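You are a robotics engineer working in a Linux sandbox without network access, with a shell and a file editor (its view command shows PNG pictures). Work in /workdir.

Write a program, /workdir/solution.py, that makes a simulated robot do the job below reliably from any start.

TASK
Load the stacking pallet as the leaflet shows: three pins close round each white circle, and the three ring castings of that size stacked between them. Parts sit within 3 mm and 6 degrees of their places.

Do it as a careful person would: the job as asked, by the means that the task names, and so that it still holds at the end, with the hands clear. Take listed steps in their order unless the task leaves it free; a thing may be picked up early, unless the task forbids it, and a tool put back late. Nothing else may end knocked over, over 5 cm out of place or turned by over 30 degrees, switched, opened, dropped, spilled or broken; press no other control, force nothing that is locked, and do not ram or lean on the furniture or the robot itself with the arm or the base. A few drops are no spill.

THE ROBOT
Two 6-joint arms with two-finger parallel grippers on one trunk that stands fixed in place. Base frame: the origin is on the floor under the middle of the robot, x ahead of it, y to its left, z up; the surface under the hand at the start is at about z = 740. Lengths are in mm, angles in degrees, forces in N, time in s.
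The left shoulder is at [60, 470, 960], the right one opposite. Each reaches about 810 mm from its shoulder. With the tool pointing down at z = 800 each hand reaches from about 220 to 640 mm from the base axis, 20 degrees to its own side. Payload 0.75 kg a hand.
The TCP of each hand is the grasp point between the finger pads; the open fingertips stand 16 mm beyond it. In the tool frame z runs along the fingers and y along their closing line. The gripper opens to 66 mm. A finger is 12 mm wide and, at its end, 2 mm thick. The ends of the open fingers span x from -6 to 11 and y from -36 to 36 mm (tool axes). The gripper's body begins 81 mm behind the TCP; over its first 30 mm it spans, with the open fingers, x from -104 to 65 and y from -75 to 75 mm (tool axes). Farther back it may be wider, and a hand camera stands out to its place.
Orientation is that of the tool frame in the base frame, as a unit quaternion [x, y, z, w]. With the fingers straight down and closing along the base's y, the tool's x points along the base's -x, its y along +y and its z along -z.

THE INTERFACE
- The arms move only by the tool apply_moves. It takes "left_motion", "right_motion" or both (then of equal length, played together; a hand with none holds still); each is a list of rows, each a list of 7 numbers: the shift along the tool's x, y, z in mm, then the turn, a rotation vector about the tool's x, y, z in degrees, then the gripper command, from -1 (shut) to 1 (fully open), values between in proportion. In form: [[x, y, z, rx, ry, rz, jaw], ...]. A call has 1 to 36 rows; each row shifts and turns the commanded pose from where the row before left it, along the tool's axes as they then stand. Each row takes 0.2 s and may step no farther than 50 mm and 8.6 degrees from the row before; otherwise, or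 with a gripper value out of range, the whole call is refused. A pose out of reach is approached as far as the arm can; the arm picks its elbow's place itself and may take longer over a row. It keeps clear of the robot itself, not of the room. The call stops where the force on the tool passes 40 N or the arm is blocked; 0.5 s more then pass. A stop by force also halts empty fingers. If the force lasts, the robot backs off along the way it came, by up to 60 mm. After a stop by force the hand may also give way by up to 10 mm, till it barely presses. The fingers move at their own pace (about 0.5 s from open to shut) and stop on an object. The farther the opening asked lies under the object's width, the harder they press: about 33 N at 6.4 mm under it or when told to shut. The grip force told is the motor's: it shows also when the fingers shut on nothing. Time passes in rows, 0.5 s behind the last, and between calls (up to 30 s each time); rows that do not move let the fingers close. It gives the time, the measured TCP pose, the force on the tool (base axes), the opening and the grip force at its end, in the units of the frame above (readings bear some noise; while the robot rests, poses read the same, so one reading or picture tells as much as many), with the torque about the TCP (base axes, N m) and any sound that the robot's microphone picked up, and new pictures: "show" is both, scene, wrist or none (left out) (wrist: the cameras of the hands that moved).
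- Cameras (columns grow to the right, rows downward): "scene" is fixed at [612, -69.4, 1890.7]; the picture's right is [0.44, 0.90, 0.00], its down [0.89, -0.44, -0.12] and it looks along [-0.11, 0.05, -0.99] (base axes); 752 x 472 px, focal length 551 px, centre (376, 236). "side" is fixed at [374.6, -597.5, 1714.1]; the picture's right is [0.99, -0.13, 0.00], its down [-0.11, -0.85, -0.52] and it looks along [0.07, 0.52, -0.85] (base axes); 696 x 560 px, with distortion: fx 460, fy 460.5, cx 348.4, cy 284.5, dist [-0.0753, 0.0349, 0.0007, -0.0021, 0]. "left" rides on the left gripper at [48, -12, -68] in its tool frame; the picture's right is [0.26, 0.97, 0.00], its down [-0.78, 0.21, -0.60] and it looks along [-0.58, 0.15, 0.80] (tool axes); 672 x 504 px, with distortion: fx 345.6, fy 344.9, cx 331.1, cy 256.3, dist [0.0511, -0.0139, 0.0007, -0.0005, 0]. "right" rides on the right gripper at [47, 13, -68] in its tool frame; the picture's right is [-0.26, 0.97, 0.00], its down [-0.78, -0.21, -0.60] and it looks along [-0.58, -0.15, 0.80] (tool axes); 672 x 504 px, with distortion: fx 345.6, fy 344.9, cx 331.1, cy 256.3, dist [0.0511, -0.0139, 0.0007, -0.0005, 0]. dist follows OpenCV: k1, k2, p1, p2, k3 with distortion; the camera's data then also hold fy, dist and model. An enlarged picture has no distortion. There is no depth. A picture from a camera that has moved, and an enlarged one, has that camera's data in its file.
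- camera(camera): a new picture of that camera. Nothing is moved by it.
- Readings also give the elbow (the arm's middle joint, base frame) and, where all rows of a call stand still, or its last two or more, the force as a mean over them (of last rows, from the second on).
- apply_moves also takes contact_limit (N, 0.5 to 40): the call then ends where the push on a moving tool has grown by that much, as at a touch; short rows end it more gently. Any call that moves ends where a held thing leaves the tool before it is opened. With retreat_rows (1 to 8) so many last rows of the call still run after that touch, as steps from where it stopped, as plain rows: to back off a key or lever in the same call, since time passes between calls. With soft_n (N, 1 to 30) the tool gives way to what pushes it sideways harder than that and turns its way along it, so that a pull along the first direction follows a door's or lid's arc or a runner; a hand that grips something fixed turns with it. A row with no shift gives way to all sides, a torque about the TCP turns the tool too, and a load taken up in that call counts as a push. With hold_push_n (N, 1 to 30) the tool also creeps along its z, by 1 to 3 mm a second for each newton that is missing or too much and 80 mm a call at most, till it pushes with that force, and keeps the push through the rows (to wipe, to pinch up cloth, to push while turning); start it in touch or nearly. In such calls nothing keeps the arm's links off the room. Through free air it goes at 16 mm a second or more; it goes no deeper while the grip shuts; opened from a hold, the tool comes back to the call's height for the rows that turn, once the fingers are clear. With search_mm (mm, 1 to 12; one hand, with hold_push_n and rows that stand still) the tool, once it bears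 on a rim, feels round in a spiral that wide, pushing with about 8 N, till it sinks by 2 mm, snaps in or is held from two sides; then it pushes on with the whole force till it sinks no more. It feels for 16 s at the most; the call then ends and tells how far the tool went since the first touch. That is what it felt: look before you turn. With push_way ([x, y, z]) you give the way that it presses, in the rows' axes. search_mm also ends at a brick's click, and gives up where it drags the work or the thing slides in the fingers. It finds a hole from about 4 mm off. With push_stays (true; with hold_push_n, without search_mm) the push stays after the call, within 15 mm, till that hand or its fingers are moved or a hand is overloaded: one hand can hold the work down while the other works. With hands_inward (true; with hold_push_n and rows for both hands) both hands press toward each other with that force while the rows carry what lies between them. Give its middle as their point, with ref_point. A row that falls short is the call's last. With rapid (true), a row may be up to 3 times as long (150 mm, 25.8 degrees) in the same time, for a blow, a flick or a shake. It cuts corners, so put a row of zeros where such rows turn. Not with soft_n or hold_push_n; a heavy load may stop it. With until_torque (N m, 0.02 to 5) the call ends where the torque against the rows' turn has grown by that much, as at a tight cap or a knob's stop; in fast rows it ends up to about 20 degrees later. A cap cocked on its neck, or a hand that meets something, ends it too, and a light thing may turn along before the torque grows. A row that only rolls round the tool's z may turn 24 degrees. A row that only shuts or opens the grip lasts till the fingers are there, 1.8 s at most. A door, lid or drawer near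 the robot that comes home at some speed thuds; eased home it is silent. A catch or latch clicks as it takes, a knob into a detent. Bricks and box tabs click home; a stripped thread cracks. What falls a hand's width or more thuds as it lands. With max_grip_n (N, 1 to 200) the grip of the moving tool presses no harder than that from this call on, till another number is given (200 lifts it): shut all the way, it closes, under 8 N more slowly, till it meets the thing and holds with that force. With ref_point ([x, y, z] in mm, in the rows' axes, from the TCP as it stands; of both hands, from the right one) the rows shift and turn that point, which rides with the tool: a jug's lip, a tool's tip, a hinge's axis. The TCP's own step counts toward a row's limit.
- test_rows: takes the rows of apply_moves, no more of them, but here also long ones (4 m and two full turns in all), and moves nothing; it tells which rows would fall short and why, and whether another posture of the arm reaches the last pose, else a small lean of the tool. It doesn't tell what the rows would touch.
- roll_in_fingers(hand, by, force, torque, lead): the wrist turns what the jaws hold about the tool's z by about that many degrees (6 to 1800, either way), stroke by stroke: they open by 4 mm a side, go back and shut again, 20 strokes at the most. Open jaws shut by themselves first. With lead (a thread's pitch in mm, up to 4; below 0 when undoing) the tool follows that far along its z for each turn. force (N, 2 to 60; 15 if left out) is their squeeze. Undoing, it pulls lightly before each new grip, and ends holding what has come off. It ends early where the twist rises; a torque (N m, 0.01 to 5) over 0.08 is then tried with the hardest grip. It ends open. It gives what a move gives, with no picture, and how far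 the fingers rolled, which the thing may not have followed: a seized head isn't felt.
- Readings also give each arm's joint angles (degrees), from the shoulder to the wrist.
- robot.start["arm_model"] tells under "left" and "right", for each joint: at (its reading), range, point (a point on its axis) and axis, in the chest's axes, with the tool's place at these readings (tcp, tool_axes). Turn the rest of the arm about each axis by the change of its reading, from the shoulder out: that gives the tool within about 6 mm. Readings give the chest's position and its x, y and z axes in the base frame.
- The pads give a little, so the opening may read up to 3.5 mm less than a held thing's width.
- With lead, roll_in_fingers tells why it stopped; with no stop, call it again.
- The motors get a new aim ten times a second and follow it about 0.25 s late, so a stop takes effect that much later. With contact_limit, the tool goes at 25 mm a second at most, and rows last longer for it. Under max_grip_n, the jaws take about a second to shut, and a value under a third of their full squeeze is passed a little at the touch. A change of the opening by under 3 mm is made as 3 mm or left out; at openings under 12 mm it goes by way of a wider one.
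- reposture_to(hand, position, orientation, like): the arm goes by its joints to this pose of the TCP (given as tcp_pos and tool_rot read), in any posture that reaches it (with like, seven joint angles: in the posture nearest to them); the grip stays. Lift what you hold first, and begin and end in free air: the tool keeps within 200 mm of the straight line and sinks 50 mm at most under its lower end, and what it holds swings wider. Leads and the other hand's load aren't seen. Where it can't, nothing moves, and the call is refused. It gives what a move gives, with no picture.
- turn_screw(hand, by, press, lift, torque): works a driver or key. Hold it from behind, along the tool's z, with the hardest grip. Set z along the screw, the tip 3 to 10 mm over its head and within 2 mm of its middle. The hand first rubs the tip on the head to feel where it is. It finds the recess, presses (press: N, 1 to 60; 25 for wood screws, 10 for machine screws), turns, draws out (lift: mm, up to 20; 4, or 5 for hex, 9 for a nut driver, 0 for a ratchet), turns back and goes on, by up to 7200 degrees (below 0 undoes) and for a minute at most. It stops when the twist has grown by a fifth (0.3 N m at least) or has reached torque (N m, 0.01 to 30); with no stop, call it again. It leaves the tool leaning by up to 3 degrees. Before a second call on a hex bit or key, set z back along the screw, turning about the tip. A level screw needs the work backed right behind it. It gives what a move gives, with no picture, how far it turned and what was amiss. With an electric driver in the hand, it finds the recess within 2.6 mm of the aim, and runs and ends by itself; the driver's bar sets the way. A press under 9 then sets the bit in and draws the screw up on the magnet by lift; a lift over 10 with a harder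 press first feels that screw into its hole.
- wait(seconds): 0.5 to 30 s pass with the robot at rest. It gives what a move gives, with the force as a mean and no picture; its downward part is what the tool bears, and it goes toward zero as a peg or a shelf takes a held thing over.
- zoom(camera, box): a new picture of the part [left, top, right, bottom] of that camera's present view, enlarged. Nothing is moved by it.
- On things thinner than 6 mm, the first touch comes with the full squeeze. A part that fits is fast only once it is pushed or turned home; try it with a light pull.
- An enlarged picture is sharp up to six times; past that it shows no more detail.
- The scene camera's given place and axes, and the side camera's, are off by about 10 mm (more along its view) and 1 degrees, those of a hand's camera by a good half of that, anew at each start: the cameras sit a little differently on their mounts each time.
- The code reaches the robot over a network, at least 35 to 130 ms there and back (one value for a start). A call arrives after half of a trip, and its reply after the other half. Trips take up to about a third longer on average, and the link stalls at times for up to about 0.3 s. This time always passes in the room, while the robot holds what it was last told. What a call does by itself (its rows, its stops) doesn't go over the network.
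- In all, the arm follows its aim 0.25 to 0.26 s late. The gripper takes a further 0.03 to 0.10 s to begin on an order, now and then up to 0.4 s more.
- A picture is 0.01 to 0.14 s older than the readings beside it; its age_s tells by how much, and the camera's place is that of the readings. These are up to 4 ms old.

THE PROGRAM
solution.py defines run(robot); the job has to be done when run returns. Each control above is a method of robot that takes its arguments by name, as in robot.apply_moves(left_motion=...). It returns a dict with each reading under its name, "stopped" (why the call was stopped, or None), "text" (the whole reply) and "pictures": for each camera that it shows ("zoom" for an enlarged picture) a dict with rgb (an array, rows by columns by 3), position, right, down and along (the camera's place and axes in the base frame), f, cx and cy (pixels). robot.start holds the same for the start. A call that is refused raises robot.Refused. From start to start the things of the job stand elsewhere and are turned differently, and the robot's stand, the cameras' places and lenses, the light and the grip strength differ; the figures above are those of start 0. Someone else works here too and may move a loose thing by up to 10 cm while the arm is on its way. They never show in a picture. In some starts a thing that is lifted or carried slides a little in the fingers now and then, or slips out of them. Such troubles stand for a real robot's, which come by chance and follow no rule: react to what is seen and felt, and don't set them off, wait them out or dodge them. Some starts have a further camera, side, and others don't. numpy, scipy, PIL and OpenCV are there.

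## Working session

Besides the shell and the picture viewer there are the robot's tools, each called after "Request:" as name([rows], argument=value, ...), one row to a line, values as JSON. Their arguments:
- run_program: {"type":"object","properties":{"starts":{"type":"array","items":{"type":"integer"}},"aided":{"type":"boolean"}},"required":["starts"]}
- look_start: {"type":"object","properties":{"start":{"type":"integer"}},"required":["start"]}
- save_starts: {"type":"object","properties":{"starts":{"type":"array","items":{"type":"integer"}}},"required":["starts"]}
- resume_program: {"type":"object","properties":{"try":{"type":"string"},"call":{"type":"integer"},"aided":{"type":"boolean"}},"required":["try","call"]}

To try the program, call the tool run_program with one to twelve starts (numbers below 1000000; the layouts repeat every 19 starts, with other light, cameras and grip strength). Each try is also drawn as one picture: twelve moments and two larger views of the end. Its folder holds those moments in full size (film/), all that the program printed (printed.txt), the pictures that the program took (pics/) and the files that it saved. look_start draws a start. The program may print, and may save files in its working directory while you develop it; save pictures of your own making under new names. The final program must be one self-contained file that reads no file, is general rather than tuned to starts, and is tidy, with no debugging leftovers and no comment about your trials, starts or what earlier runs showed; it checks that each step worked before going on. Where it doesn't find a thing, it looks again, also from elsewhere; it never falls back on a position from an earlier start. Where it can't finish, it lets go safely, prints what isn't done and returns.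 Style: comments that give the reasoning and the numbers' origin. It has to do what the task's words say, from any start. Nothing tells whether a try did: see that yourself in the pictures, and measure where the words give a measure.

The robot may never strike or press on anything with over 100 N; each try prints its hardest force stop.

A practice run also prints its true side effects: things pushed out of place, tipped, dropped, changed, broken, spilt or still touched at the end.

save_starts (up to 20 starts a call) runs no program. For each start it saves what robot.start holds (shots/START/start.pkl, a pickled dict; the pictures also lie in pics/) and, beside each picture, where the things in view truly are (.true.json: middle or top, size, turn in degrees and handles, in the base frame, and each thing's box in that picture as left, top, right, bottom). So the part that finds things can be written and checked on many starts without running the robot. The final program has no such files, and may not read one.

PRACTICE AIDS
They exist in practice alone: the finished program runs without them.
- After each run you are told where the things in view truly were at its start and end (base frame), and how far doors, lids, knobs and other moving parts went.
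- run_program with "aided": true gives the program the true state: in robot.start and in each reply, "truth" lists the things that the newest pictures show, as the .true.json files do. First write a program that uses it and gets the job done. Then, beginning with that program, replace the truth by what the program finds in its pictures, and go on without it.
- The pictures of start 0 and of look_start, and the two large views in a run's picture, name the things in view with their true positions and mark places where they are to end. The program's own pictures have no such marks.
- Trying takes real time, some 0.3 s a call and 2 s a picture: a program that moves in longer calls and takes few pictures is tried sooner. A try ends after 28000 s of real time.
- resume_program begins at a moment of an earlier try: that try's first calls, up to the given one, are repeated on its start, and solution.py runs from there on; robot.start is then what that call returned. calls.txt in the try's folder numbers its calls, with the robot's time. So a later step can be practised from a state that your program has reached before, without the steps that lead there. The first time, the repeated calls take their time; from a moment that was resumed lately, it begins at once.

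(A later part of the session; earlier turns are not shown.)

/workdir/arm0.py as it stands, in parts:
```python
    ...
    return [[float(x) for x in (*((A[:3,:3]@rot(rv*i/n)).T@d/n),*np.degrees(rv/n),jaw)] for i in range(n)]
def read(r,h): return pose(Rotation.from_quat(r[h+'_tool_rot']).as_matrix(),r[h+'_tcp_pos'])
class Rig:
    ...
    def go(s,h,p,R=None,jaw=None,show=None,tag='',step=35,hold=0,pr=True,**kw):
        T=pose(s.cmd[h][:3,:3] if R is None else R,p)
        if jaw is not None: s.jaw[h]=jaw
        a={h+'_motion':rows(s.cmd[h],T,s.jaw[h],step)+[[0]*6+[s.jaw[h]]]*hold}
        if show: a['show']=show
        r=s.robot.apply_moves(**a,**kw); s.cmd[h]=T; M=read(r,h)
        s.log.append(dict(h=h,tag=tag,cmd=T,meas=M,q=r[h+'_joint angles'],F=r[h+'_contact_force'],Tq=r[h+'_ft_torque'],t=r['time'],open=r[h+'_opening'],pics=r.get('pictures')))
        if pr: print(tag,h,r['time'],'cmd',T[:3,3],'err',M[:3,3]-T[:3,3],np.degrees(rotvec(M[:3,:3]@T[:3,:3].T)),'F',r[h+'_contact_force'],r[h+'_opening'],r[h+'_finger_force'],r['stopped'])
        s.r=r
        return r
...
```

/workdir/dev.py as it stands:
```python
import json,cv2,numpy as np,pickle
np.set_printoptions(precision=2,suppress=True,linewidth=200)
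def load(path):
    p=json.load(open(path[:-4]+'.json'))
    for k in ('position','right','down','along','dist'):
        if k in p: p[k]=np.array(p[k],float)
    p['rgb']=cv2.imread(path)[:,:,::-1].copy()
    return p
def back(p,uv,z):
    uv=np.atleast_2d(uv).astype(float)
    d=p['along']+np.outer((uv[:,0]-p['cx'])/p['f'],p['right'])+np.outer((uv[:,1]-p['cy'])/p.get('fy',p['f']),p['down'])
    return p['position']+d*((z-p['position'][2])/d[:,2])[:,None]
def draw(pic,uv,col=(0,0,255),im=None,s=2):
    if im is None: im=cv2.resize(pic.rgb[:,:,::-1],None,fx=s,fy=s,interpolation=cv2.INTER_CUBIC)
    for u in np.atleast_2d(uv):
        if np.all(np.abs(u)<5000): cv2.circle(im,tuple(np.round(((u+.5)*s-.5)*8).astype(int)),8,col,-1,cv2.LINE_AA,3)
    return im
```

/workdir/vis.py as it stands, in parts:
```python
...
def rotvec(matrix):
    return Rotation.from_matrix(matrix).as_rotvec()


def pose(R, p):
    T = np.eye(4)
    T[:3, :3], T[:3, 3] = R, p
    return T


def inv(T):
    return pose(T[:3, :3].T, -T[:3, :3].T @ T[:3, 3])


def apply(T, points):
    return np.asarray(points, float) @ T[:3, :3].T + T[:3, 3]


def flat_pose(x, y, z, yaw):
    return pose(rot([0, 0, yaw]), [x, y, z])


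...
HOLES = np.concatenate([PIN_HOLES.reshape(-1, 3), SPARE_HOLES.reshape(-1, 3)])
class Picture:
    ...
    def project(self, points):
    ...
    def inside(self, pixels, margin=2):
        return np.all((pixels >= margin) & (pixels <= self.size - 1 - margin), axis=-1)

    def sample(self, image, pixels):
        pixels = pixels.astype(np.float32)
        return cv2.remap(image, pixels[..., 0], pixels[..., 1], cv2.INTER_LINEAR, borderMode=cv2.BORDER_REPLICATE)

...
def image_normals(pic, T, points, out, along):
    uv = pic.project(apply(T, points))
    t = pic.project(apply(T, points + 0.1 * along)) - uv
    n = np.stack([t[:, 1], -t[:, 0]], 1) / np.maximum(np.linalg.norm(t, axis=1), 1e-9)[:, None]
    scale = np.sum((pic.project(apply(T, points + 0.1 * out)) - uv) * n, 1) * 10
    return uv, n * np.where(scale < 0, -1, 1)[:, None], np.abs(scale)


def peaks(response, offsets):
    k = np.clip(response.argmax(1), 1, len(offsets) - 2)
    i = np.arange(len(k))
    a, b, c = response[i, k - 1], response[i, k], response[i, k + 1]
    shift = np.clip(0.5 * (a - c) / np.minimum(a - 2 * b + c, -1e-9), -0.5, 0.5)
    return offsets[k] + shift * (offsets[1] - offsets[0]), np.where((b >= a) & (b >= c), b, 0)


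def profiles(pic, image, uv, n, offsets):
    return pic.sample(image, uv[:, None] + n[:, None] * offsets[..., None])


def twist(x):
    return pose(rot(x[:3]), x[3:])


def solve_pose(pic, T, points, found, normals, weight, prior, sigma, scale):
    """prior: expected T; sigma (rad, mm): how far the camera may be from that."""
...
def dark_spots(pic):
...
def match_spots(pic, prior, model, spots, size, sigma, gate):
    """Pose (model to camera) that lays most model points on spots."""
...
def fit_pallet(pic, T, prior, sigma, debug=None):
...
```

```bash
cd /workdir; cat > /tmp/a.py <<'EOF'
import sys; sys.path.insert(0,'/workdir')
from dev import *
from vis import *
np.set_printoptions(precision=1)
for st in (2,6):
    L=pickle.load(open(f'runs/006_start{st}/log.pkl','rb'))
    P=flat_pose(*{2:(527,1,762,np.radians(-1.2)),6:(524,-4,762,np.radians(1))}[st])
    for l in L:
        if l['tag'] not in('bl','var','jaw') or (st==6 and l['h']=='left'): continue
        pic=Picture(l['pics'][l['h']]); T0=inv(pic.pose)@P
        T,sc=match_spots(pic,T0,HOLES,dark_spots(pic),11,(0.08,15),0.25)
        if T is None: print('none'); continue
        T,n,A=fit_pallet(pic,T,T0,(0.08,15))
        C=P@inv(T); tool=C@inv(pic.pose)@l['meas']; tr=l['meas']
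        print(l['h'][0],l['tag'],round(n),'dtcp',tool[:3,3]-tr[:3,3],'rot tool',np.degrees(rotvec(tr[:3,:3].T@tool[:3,:3])),'q',np.delete(l['q'],2).round())
EOF
python3 /tmp/a.py
```

```text
r jaw 229 dtcp [ 4.5  3.6 -6.5] rot tool [-1.   0.5 -1.5] q [ 41.  51.  55.   0.  75. -28.]
r jaw 222 dtcp [ 4.6  3.5 -6.5] rot tool [-1.   0.5 -1.5] q [ 41.  51.  55.   0.  75. -28.]
r jaw 194 dtcp [ 4.6  3.6 -6.5] rot tool [-1.1  0.5 -1.5] q [ 41.  51.  55.  -0.  75. -28.]
r jaw 135 dtcp [ 4.6  3.6 -6.5] rot tool [-1.1  0.5 -1.5] q [ 41.  51.  55.  -0.  75. -28.]
r bl 130 dtcp [ 6.2  3.9 -8.1] rot tool [ 0.1  1.4 -1.1] q [41. 40. 72. -0. 55. -0.]
r bl 118 dtcp [ 6.4  3.3 -7.9] rot tool [ 0.2  1.4 -1.2] q [41. 43. 68. -3. 57.  2.]
r bl 133 dtcp [ 6.3  3.6 -7.8] rot tool [ 0.2  1.4 -1. ] q [42. 39. 77. -3. 51.  4.]
r bl 128 dtcp [ 6.4  4.  -7.6] rot tool [ 0.3  1.3 -1.1] q [41. 40. 73.  1. 52.  0.]
r bl 126 dtcp [ 6.2  3.8 -7.6] rot tool [ 0.2  1.4 -1.2] q [41. 41. 71. -2. 55.  1.]
r bl 132 dtcp [ 6.   4.1 -7.8] rot tool [ 0.2  1.3 -1. ] q [41. 40. 74.  1. 53.  0.]
r bl 144 dtcp [ 6.4  4.1 -7.7] rot tool [ 0.2  1.3 -1. ] q [41. 38. 76.  1. 51. -2.]
r bl 136 dtcp [ 6.   4.  -7.5] rot tool [ 0.   1.2 -1.2] q [40. 42. 66.  2. 60. -4.]
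r bl 130 dtcp [ 6.1  3.7 -8. ] rot tool [ 0.2  1.3 -1.2] q [41. 43. 65. -1. 60.  0.]
r bl 129 dtcp [ 6.5  3.9 -8.1] rot tool [ 0.3  1.4 -1. ] q [42. 38. 76. -2. 52.  4.]
r var 134 dtcp [ 4.8  4.1 -6.6] rot tool [-0.4  1.3 -1.6] q [41. 51. 48. -0. 83.  1.]
r var 149 dtcp [ 7.6  3.6 -8.6] rot tool [ 0.9  1.3 -1. ] q [41. 33. 88. -1. 32.  2.]
r var 127 dtcp [ 6.9  2.6 -8. ] rot tool [ 1.1  1.8 -1.3] q [ 43.  40.  69. -10.  60.  37.]
r var 237 dtcp [ 5.1  5.  -6.9] rot tool [-0.6  0.3 -1.2] q [ 38.  40.  69.   9.  60. -36.]
r var 93 dtcp [10.   2.7 -8.5] rot tool [ 0.4  1.4 -1.3] q [44. 54. 48.  0. 51. -1.]
r var 148 dtcp [ 9.1  3.4 -8.6] rot tool [ 0.3  1.3 -1.3] q [49. 52. 50. -1. 60.  4.]
r var 84 dtcp [ 4.6  3.6 -7.5] rot tool [-0.   1.4 -1.1] q [34. 38. 75.  0. 54. -1.]
r var 142 dtcp [ 5.3  4.7 -7.9] rot tool [ 0.1  1.3 -1.4] q [41. 36. 64.  0. 68.  0.]
l jaw 232 dtcp [ 9.9 12.   1.3] rot tool [1.3 2.1 1.8] q [ 41.  51.  56.   0.  75. -28.]
l jaw 229 dtcp [ 9.8 12.3  1.4] rot tool [1.3 2.1 1.8] q [ 41.  51.  55.  -0.  76. -28.]
l jaw 193 dtcp [ 9.8 12.2  1.4] rot tool [1.4 2.2 1.8] q [ 41.  51.  55.   0.  76. -28.]
l jaw 134 dtcp [ 9.9 12.2  1.4] rot tool [1.3 2.1 1.8] q [ 41.  51.  55.  -0.  75. -28.]
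l bl 127 dtcp [ 8.6 12.2 -1. ] rot tool [0.5 2.5 1.7] q [41. 40. 69.  1. 58.  0.]
l bl 116 dtcp [ 8.7 11.3 -1.3] rot tool [0.5 2.5 1.7] q [39. 40. 73.  3. 53. -1.]
l bl 115 dtcp [ 8.8 11.6 -1.5] rot tool [0.4 2.5 1.7] q [40. 40. 71.  0. 55.  2.]
l bl 116 dtcp [ 9.3 11.7 -1.1] rot tool [0.6 2.6 1.7] q [40. 38. 76.  1. 52. -2.]
l bl 115 dtcp [ 9.5 12.3 -0.7] rot tool [0.3 2.5 1.7] q [42. 38. 76. -4. 54.  6.]
l bl 114 dtcp [ 9.1 11.6 -1.1] rot tool [0.4 2.5 1.7] q [40. 38. 76.  1. 52.  2.]
l bl 116 dtcp [ 9.  11.7 -1. ] rot tool [0.4 2.5 1.7] q [40. 40. 73.  2. 52.  1.]
l bl 123 dtcp [ 8.8 11.9 -1.2] rot tool [0.4 2.5 1.7] q [41. 40. 73.  0. 53.  2.]
l bl 122 dtcp [ 9.3 12.5 -1. ] rot tool [0.5 2.5 1.7] q [42. 39. 77. -1. 52.  2.]
l bl 120 dtcp [ 8.9 11.7 -0.7] rot tool [0.3 2.5 1.7] q [41. 41. 66. -1. 61.  2.]
l var 128 dtcp [ 9.  11.7  1.2] rot tool [0.  2.4 1.8] q [41. 51. 47. -0. 83.  1.]
l var 140 dtcp [ 9.1 12.3 -3.3] rot tool [0.7 2.5 1.6] q [41. 33. 88. -1. 32.  2.]
l var 113 dtcp [ 9.5 12.  -0.7] rot tool [-0.9  2.   1.7] q [ 43.  40.  69. -10.  60.  37.]
l var 242 dtcp [ 9.  12.  -0.6] rot tool [1.9 2.  1.8] q [ 38.  40.  69.   9.  60. -36.]
l var 104 dtcp [ 7.3 11.4 -3.3] rot tool [0.9 2.5 1.6] q [44. 54. 47.  0. 51. -1.]
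l var 162 dtcp [ 7.7 13.  -1.8] rot tool [0.5 2.4 1.7] q [49. 52. 51. -1. 60.  4.]
l var 78 dtcp [ 9.8 10.4 -0.5] rot tool [0.5 2.6 1.7] q [34. 38. 76.  0. 54. -1.]
l var 148 dtcp [ 8.4 11.7 -1.2] rot tool [0.3 2.4 1.8] q [41. 36. 63. -0. 69.  1.]
r jaw 220 dtcp [ 2.4 -1.9 -0.8] rot tool [-3.  -0.9  1.2] q [ 41.  51.  55.  -0.  75. -28.]
r jaw 196 dtcp [ 2.4 -2.  -0.8] rot tool [-3.  -0.9  1.2] q [ 41.  51.  55.  -0.  75. -28.]
r jaw 159 dtcp [ 2.4 -2.  -0.9] rot tool [-3.1 -0.9  1.3] q [ 41.  51.  55.  -0.  75. -28.]
r jaw 108 dtcp [ 2.4 -1.9 -0.9] rot tool [-3.1 -0.8  1.3] q [ 41.  51.  55.  -0.  75. -28.]
r bl 118 dtcp [ 3.6 -1.2 -2.1] rot tool [-2.6  0.8  2.3] q [41. 40. 72. -1. 55. -0.]
r bl 127 dtcp [ 3.1 -1.5 -2.6] rot tool [-2.7  0.8  2.2] q [41. 42. 68. -3. 57.  2.]
r bl 115 dtcp [ 3.5 -1.9 -2.6] rot tool [-2.5  1.   2.6] q [42. 39. 77. -3. 52.  4.]
r bl 133 dtcp [ 3.8 -1.3 -2.1] rot tool [-2.5  0.7  2.5] q [41. 39. 73.  1. 52.  0.]
r bl 114 dtcp [ 3.  -1.4 -2.8] rot tool [-2.5  0.6  2.2] q [41. 41. 71. -2. 55.  1.]
r bl 120 dtcp [ 3.6 -1.2 -1.8] rot tool [-2.6  0.8  2.4] q [41. 40. 74.  0. 54.  1.]
r bl 124 dtcp [ 3.7 -1.8 -2.1] rot tool [-2.5  0.6  2.5] q [41. 38. 76.  1. 51. -2.]
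r bl 131 dtcp [ 3.  -0.9 -1.6] rot tool [-2.7  0.5  2. ] q [40. 43. 66.  2. 60. -4.]
r bl 132 dtcp [ 2.9 -1.2 -2. ] rot tool [-2.8  0.7  2. ] q [41. 43. 65. -2. 60.  0.]
r bl 116 dtcp [ 3.7 -1.6 -2.5] rot tool [-2.5  0.9  2.5] q [42. 38. 76. -2. 51.  4.]
r var 119 dtcp [ 2.  -0.1 -1. ] rot tool [-3.1  0.8  0.9] q [41. 51. 47.  0. 83.  1.]
r var 181 dtcp [ 5.8 -4.  -3.3] rot tool [-1.8  0.8  3.2] q [41. 33. 88. -1. 32.  1.]
r var 135 dtcp [ 3.5 -0.2 -3.5] rot tool [-1.9  2.3  2.1] q [ 43.  40.  69. -10.  60.  37.]
r var 228 dtcp [ 3.9 -2.4 -0.4] rot tool [-2.7 -1.1  2. ] q [ 38.  40.  69.   9.  60. -35.]
r var 112 dtcp [ 3.3 -2.7 -2.8] rot tool [-2.5  0.7  2.5] q [44. 53. 48.  1. 50. -2.]
r var 147 dtcp [ 2.1 -2.6 -2.6] rot tool [-2.7  0.8  2. ] q [49. 52. 51. -1. 60.  4.]
r var 107 dtcp [ 4.6 -0.  -1.7] rot tool [-2.7  0.7  2.3] q [34. 38. 75.  0. 55. -1.]
r var 170 dtcp [ 2.3 -0.4 -1.9] rot tool [-3.   0.6  1.5] q [41. 36. 62. -0. 70.  0.]
```

```bash
cd /workdir; cat > /tmp/a.py <<'EOF'
import sys; sys.path.insert(0,'/workdir')
from dev import *
from vis import *
L=pickle.load(open(f'runs/006_start2/log.pkl','rb'))
J=[l for l in L if l['tag']=='jaw']
g=lambda x:(255*(x/255.)**0.6).astype(np.uint8)
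a=[g(l['pics'][l['h']]['rgb'][:,:,::-1]) for l in J]
cv2.imwrite('v/a.png',np.vstack([np.hstack([a[0],a[2]]),np.hstack([a[4],a[7]])]))
EOF
python3 /tmp/a.py
```

```text
(no output)
```

View /workdir/v/a.png

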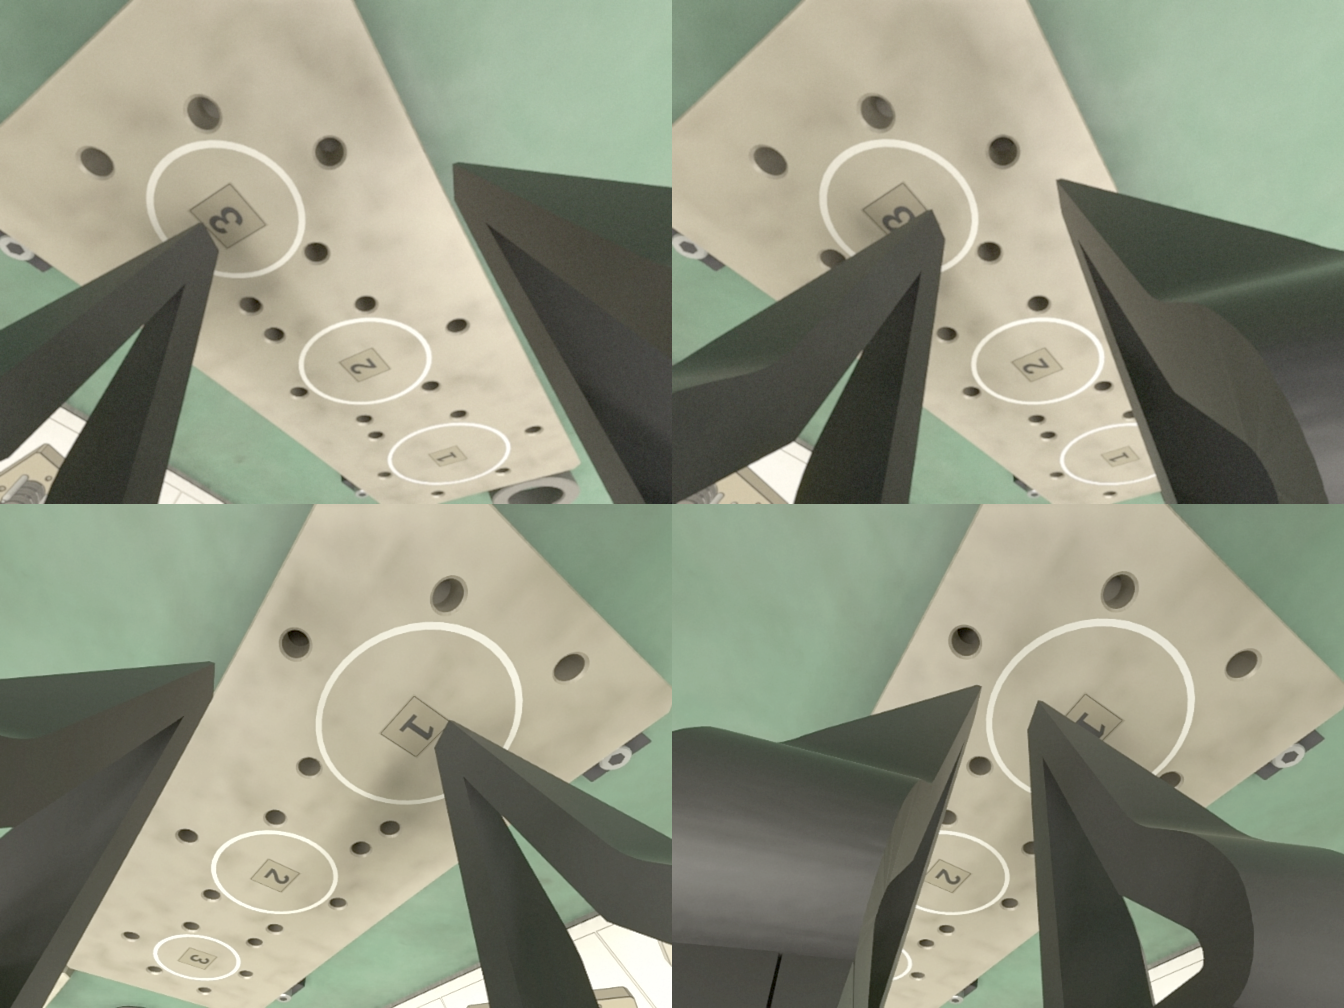

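```bash
cd /workdir; cat >> vis.py <<'EOF'


FINGER_EDGES = np.array([[[8, 1.7, 16], [13, 13, -20]], [[-2, 0, 16], [8, 0, 16]], [[-17, 2, -20], [-2, 0, 16]]], float)


def line_marks(a, b, out, n, trim=0.08):
    a, b = np.asarray(a, float), np.asarray(b, float)
    along = (b - a) / np.linalg.norm(b - a)
    return a + np.outer(np.linspace(trim, 1 - trim, n), b - a), np.tile(np.asarray(out, float), (n, 1)), np.tile(along, (n, 1))


def join(marks):
    return [np.concatenate(x) for x in zip(*marks)]


def finger_marks(opening, edges=None):
    marks = []
    for side in (1, -1):
        for (a, b), out, n in zip(FINGER_EDGES if edges is None else edges, ([0, 1, 1], [0, -1, 0], [0, -1, 0]), (16, 6, 16)):
            shift, mirror = np.array([0, opening / 2, 0]), np.array([1, side, 1])
            marks.append(line_marks((a + shift) * mirror, (b + shift) * mirror, out * mirror, n, 0.1))
    return join(marks)


def find_fingers(pic, opening, given, debug=None):
    """tool -> camera"""
    g = np.log(cv2.GaussianBlur(pic.gray, (0, 0), 0.8) + 20)
    marks = finger_marks(opening)
    _, n, _ = image_normals(pic, given, *marks)
    steps = np.arange(-12, 12.1, 1.0)
    shifts = np.stack(np.meshgrid(steps, steps, steps), -1).reshape(-1, 3)
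    uv = pic.project(apply(given, marks[0])[None] + shifts[:, None])
    score = np.clip(pic.sample(g, uv + 4 * n) - pic.sample(g, uv - 4 * n), -0.2, 0.5).sum(1)
    T = pose(np.eye(3), shifts[score >= score.max() - 0.5].mean(0)) @ given
    for reach in (12.0, 6.0, 3.0):
        offsets = np.arange(-reach, reach + 0.1, 0.5)
        uv, n, _ = image_normals(pic, T, *marks)
        lin = np.exp(g)
        at, strength = peaks(profiles(pic, lin, uv, n, offsets + 1) - profiles(pic, lin, uv, n, offsets - 1), offsets)
        ok = pic.inside(uv, 6) & (strength > 10)
        T, r, A = solve_pose(pic, T, marks[0], uv + n * at[:, None], n, ok * 1.0, given, (0.01, 5.0), reach / 2)
    if debug is not None:
        debug.update(found=uv + n * at[:, None], n=n, ok=ok, r=r)
    return T, np.mean(ok & (np.abs(r) < 1.5))
EOF
cat > /tmp/he.py <<'EOF'
import sys; sys.path.insert(0,'/workdir')
from dev import *
from vis import *
import vis
from scipy.optimize import least_squares
from scipy.sparse import lil_matrix
def read(r,h): return pose(Rotation.from_quat(r[h+'_tool_rot']).as_matrix(),r[h+'_tcp_pos'])
V=[]
for i in range(19):
    s=pickle.load(open(f'shots/{i}/start.pkl','rb'))
    for h in('left','right'):
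        pic=Picture(s['pictures'][h]); V.append(((i,h),pic,s[h+'_opening'],inv(pic.pose)@read(s,h)))
for st in (2,6):
    for l in pickle.load(open(f'runs/006_start{st}/log.pkl','rb')):
        if l['tag']=='jaw' and l['open']>30:
            pic=Picture(l['pics'][l['h']]); V.append(((st,l['h']),pic,l['open'],inv(pic.pose)@l['meas']))
keys=sorted(set(v[0] for v in V)); given={k:[v[3] for v in V if v[0]==k][0] for k in keys}
def edges(x): return np.array([[[x[0],x[1],16],[x[2],x[3],-20]],[[x[4],0,16],[x[5],0,16]],[[x[6],x[7],-20],[x[8],x[9],16]]])
x=np.array([8,1.7,13,13,-2,8,-17,2,-2,0.])
for it in range(3):
    vis.FINGER_EDGES=edges(x); O=[]; init={}
    for k,pic,o,G in V:
        d={}; T,q=find_fingers(pic,o,G,d); O.append((k,pic,o,d,q))
        if k not in init or q>init[k][1]: D=T@inv(given[k]); init[k]=(np.r_[rotvec(D[:3,:3]),D[:3,3]],q)
    print(np.round([o[4] for o in O],2))
    def res(p):
        E=edges(np.r_[p[:4],p[8],p[0],p[6:10]]); out=[]
        for k,pic,o,d,q in O:
            j=10+6*keys.index(k); T=twist(p[j:j+6])@given[k]
            out.append(np.sum((pic.project(apply(T,finger_marks(o,E)[0]))-d['found'])*d['n'],1)*d['ok']*2)
        out.append(p[10:]/np.tile([.006]*3+[3]*3,len(keys))); out.append((p[:10]-x)*.05); out.append([p[9]*5])
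        return np.concatenate(out)
    p0=np.r_[x,np.concatenate([init[k][0] for k in keys])]
    S=lil_matrix((len(res(p0)),len(p0))); S[:,:10]=1
    for i,o in enumerate(O): j=10+6*keys.index(o[0]); S[i*76:(i+1)*76,j:j+6]=1
    for j in range(6*len(keys)): S[len(O)*76+j,10+j]=1
    s=least_squares(res,p0,jac_sparsity=S,loss='soft_l1',x_scale='jac',max_nfev=60,tr_options=dict(atol=1e-10,btol=1e-10))
    x=np.r_[s.x[:4],s.x[8],s.x[0],s.x[6:10]]; print(x,np.median(np.abs(s.fun[:len(O)*76]))/2)
    M=s.x[10:].reshape(-1,6); print(np.degrees(M[:,:3]).mean(0),np.degrees(M[:,:3]).std(0),M[:,3:].mean(0),M[:,3:].std(0),np.abs(M[:,3:]).max(0))
print(edges(x).round(2).tolist())
EOF
time python3 /tmp/he.py
```

```text
[0.71 0.88 0.61 0.63 0.63 0.79 0.62 0.72 0.71 0.72 0.57 0.66 0.57 0.59 0.68 0.74 0.74 0.63 0.84 0.33 0.82 0.76 0.7  0.68 0.7  0.59 0.64 0.64 0.79 0.62 0.64 0.59 0.64 0.61 0.66 0.63 0.75 0.63 0.76
 0.57 0.5  0.62 0.47 0.49 0.63 0.47 0.51 0.61 0.49 0.47]
[  8.84   1.74  16.25  16.79  -0.97   8.84 -13.63   3.37  -0.97  -0.08] 0.0890336333385552
[ 0.03 -0.03  0.  ] [0.3  0.46 0.35] [ 0.42  0.15 -0.54] [3.82 3.13 4.99] [13.32  6.51 15.24]
[0.97 1.   0.97 0.99 0.99 1.   0.95 0.99 1.   0.96 0.97 0.95 1.   1.   0.96 1.   1.   0.99 1.   0.91 0.99 1.   0.99 0.93 1.   0.96 1.   1.   1.   1.   1.   1.   0.96 0.97 0.95 0.99 0.96 0.95 0.93
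 0.96 0.95 0.99 0.99 0.96 0.97 0.93 0.92 0.99 0.97 0.95]
[  8.82   1.82  16.14  17.28  -0.97   8.82 -13.85   3.46  -0.97  -0.08] 0.08457173541686654
[ 0.04  0.03 -0.02] [0.33 0.3  0.33] [ 0.39  0.19 -0.77] [3.87 3.16 5.57] [13.42  6.56 17.92]
[0.97 1.   0.97 1.   0.99 1.   0.93 0.99 1.   0.96 0.97 0.96 1.   1.   0.96 1.   1.   0.99 1.   0.91 0.99 1.   1.   0.93 1.   0.95 1.   1.   1.   1.   1.   1.   0.96 0.97 0.96 1.   0.96 0.93 0.92
 0.96 0.95 0.99 0.99 0.95 0.97 0.93 0.93 0.99 0.97 0.96]
[  8.82   1.81  16.15  17.26  -0.97   8.82 -13.82   3.44  -0.97  -0.08] 0.08246671817007875
[ 0.04  0.03 -0.02] [0.32 0.3  0.33] [ 0.39  0.18 -0.77] [3.86 3.15 5.57] [13.41  6.53 17.92]
[[[8.82, 1.81, 16.0], [16.15, 17.26, -20.0]], [[-0.97, 0.0, 16.0], [8.82, 0.0, 16.0]], [[-13.82, 3.44, -20.0], [-0.97, -0.08, 16.0]]]
real	0m13.087s
user	0m12.492s
sys	0m1.348s
```

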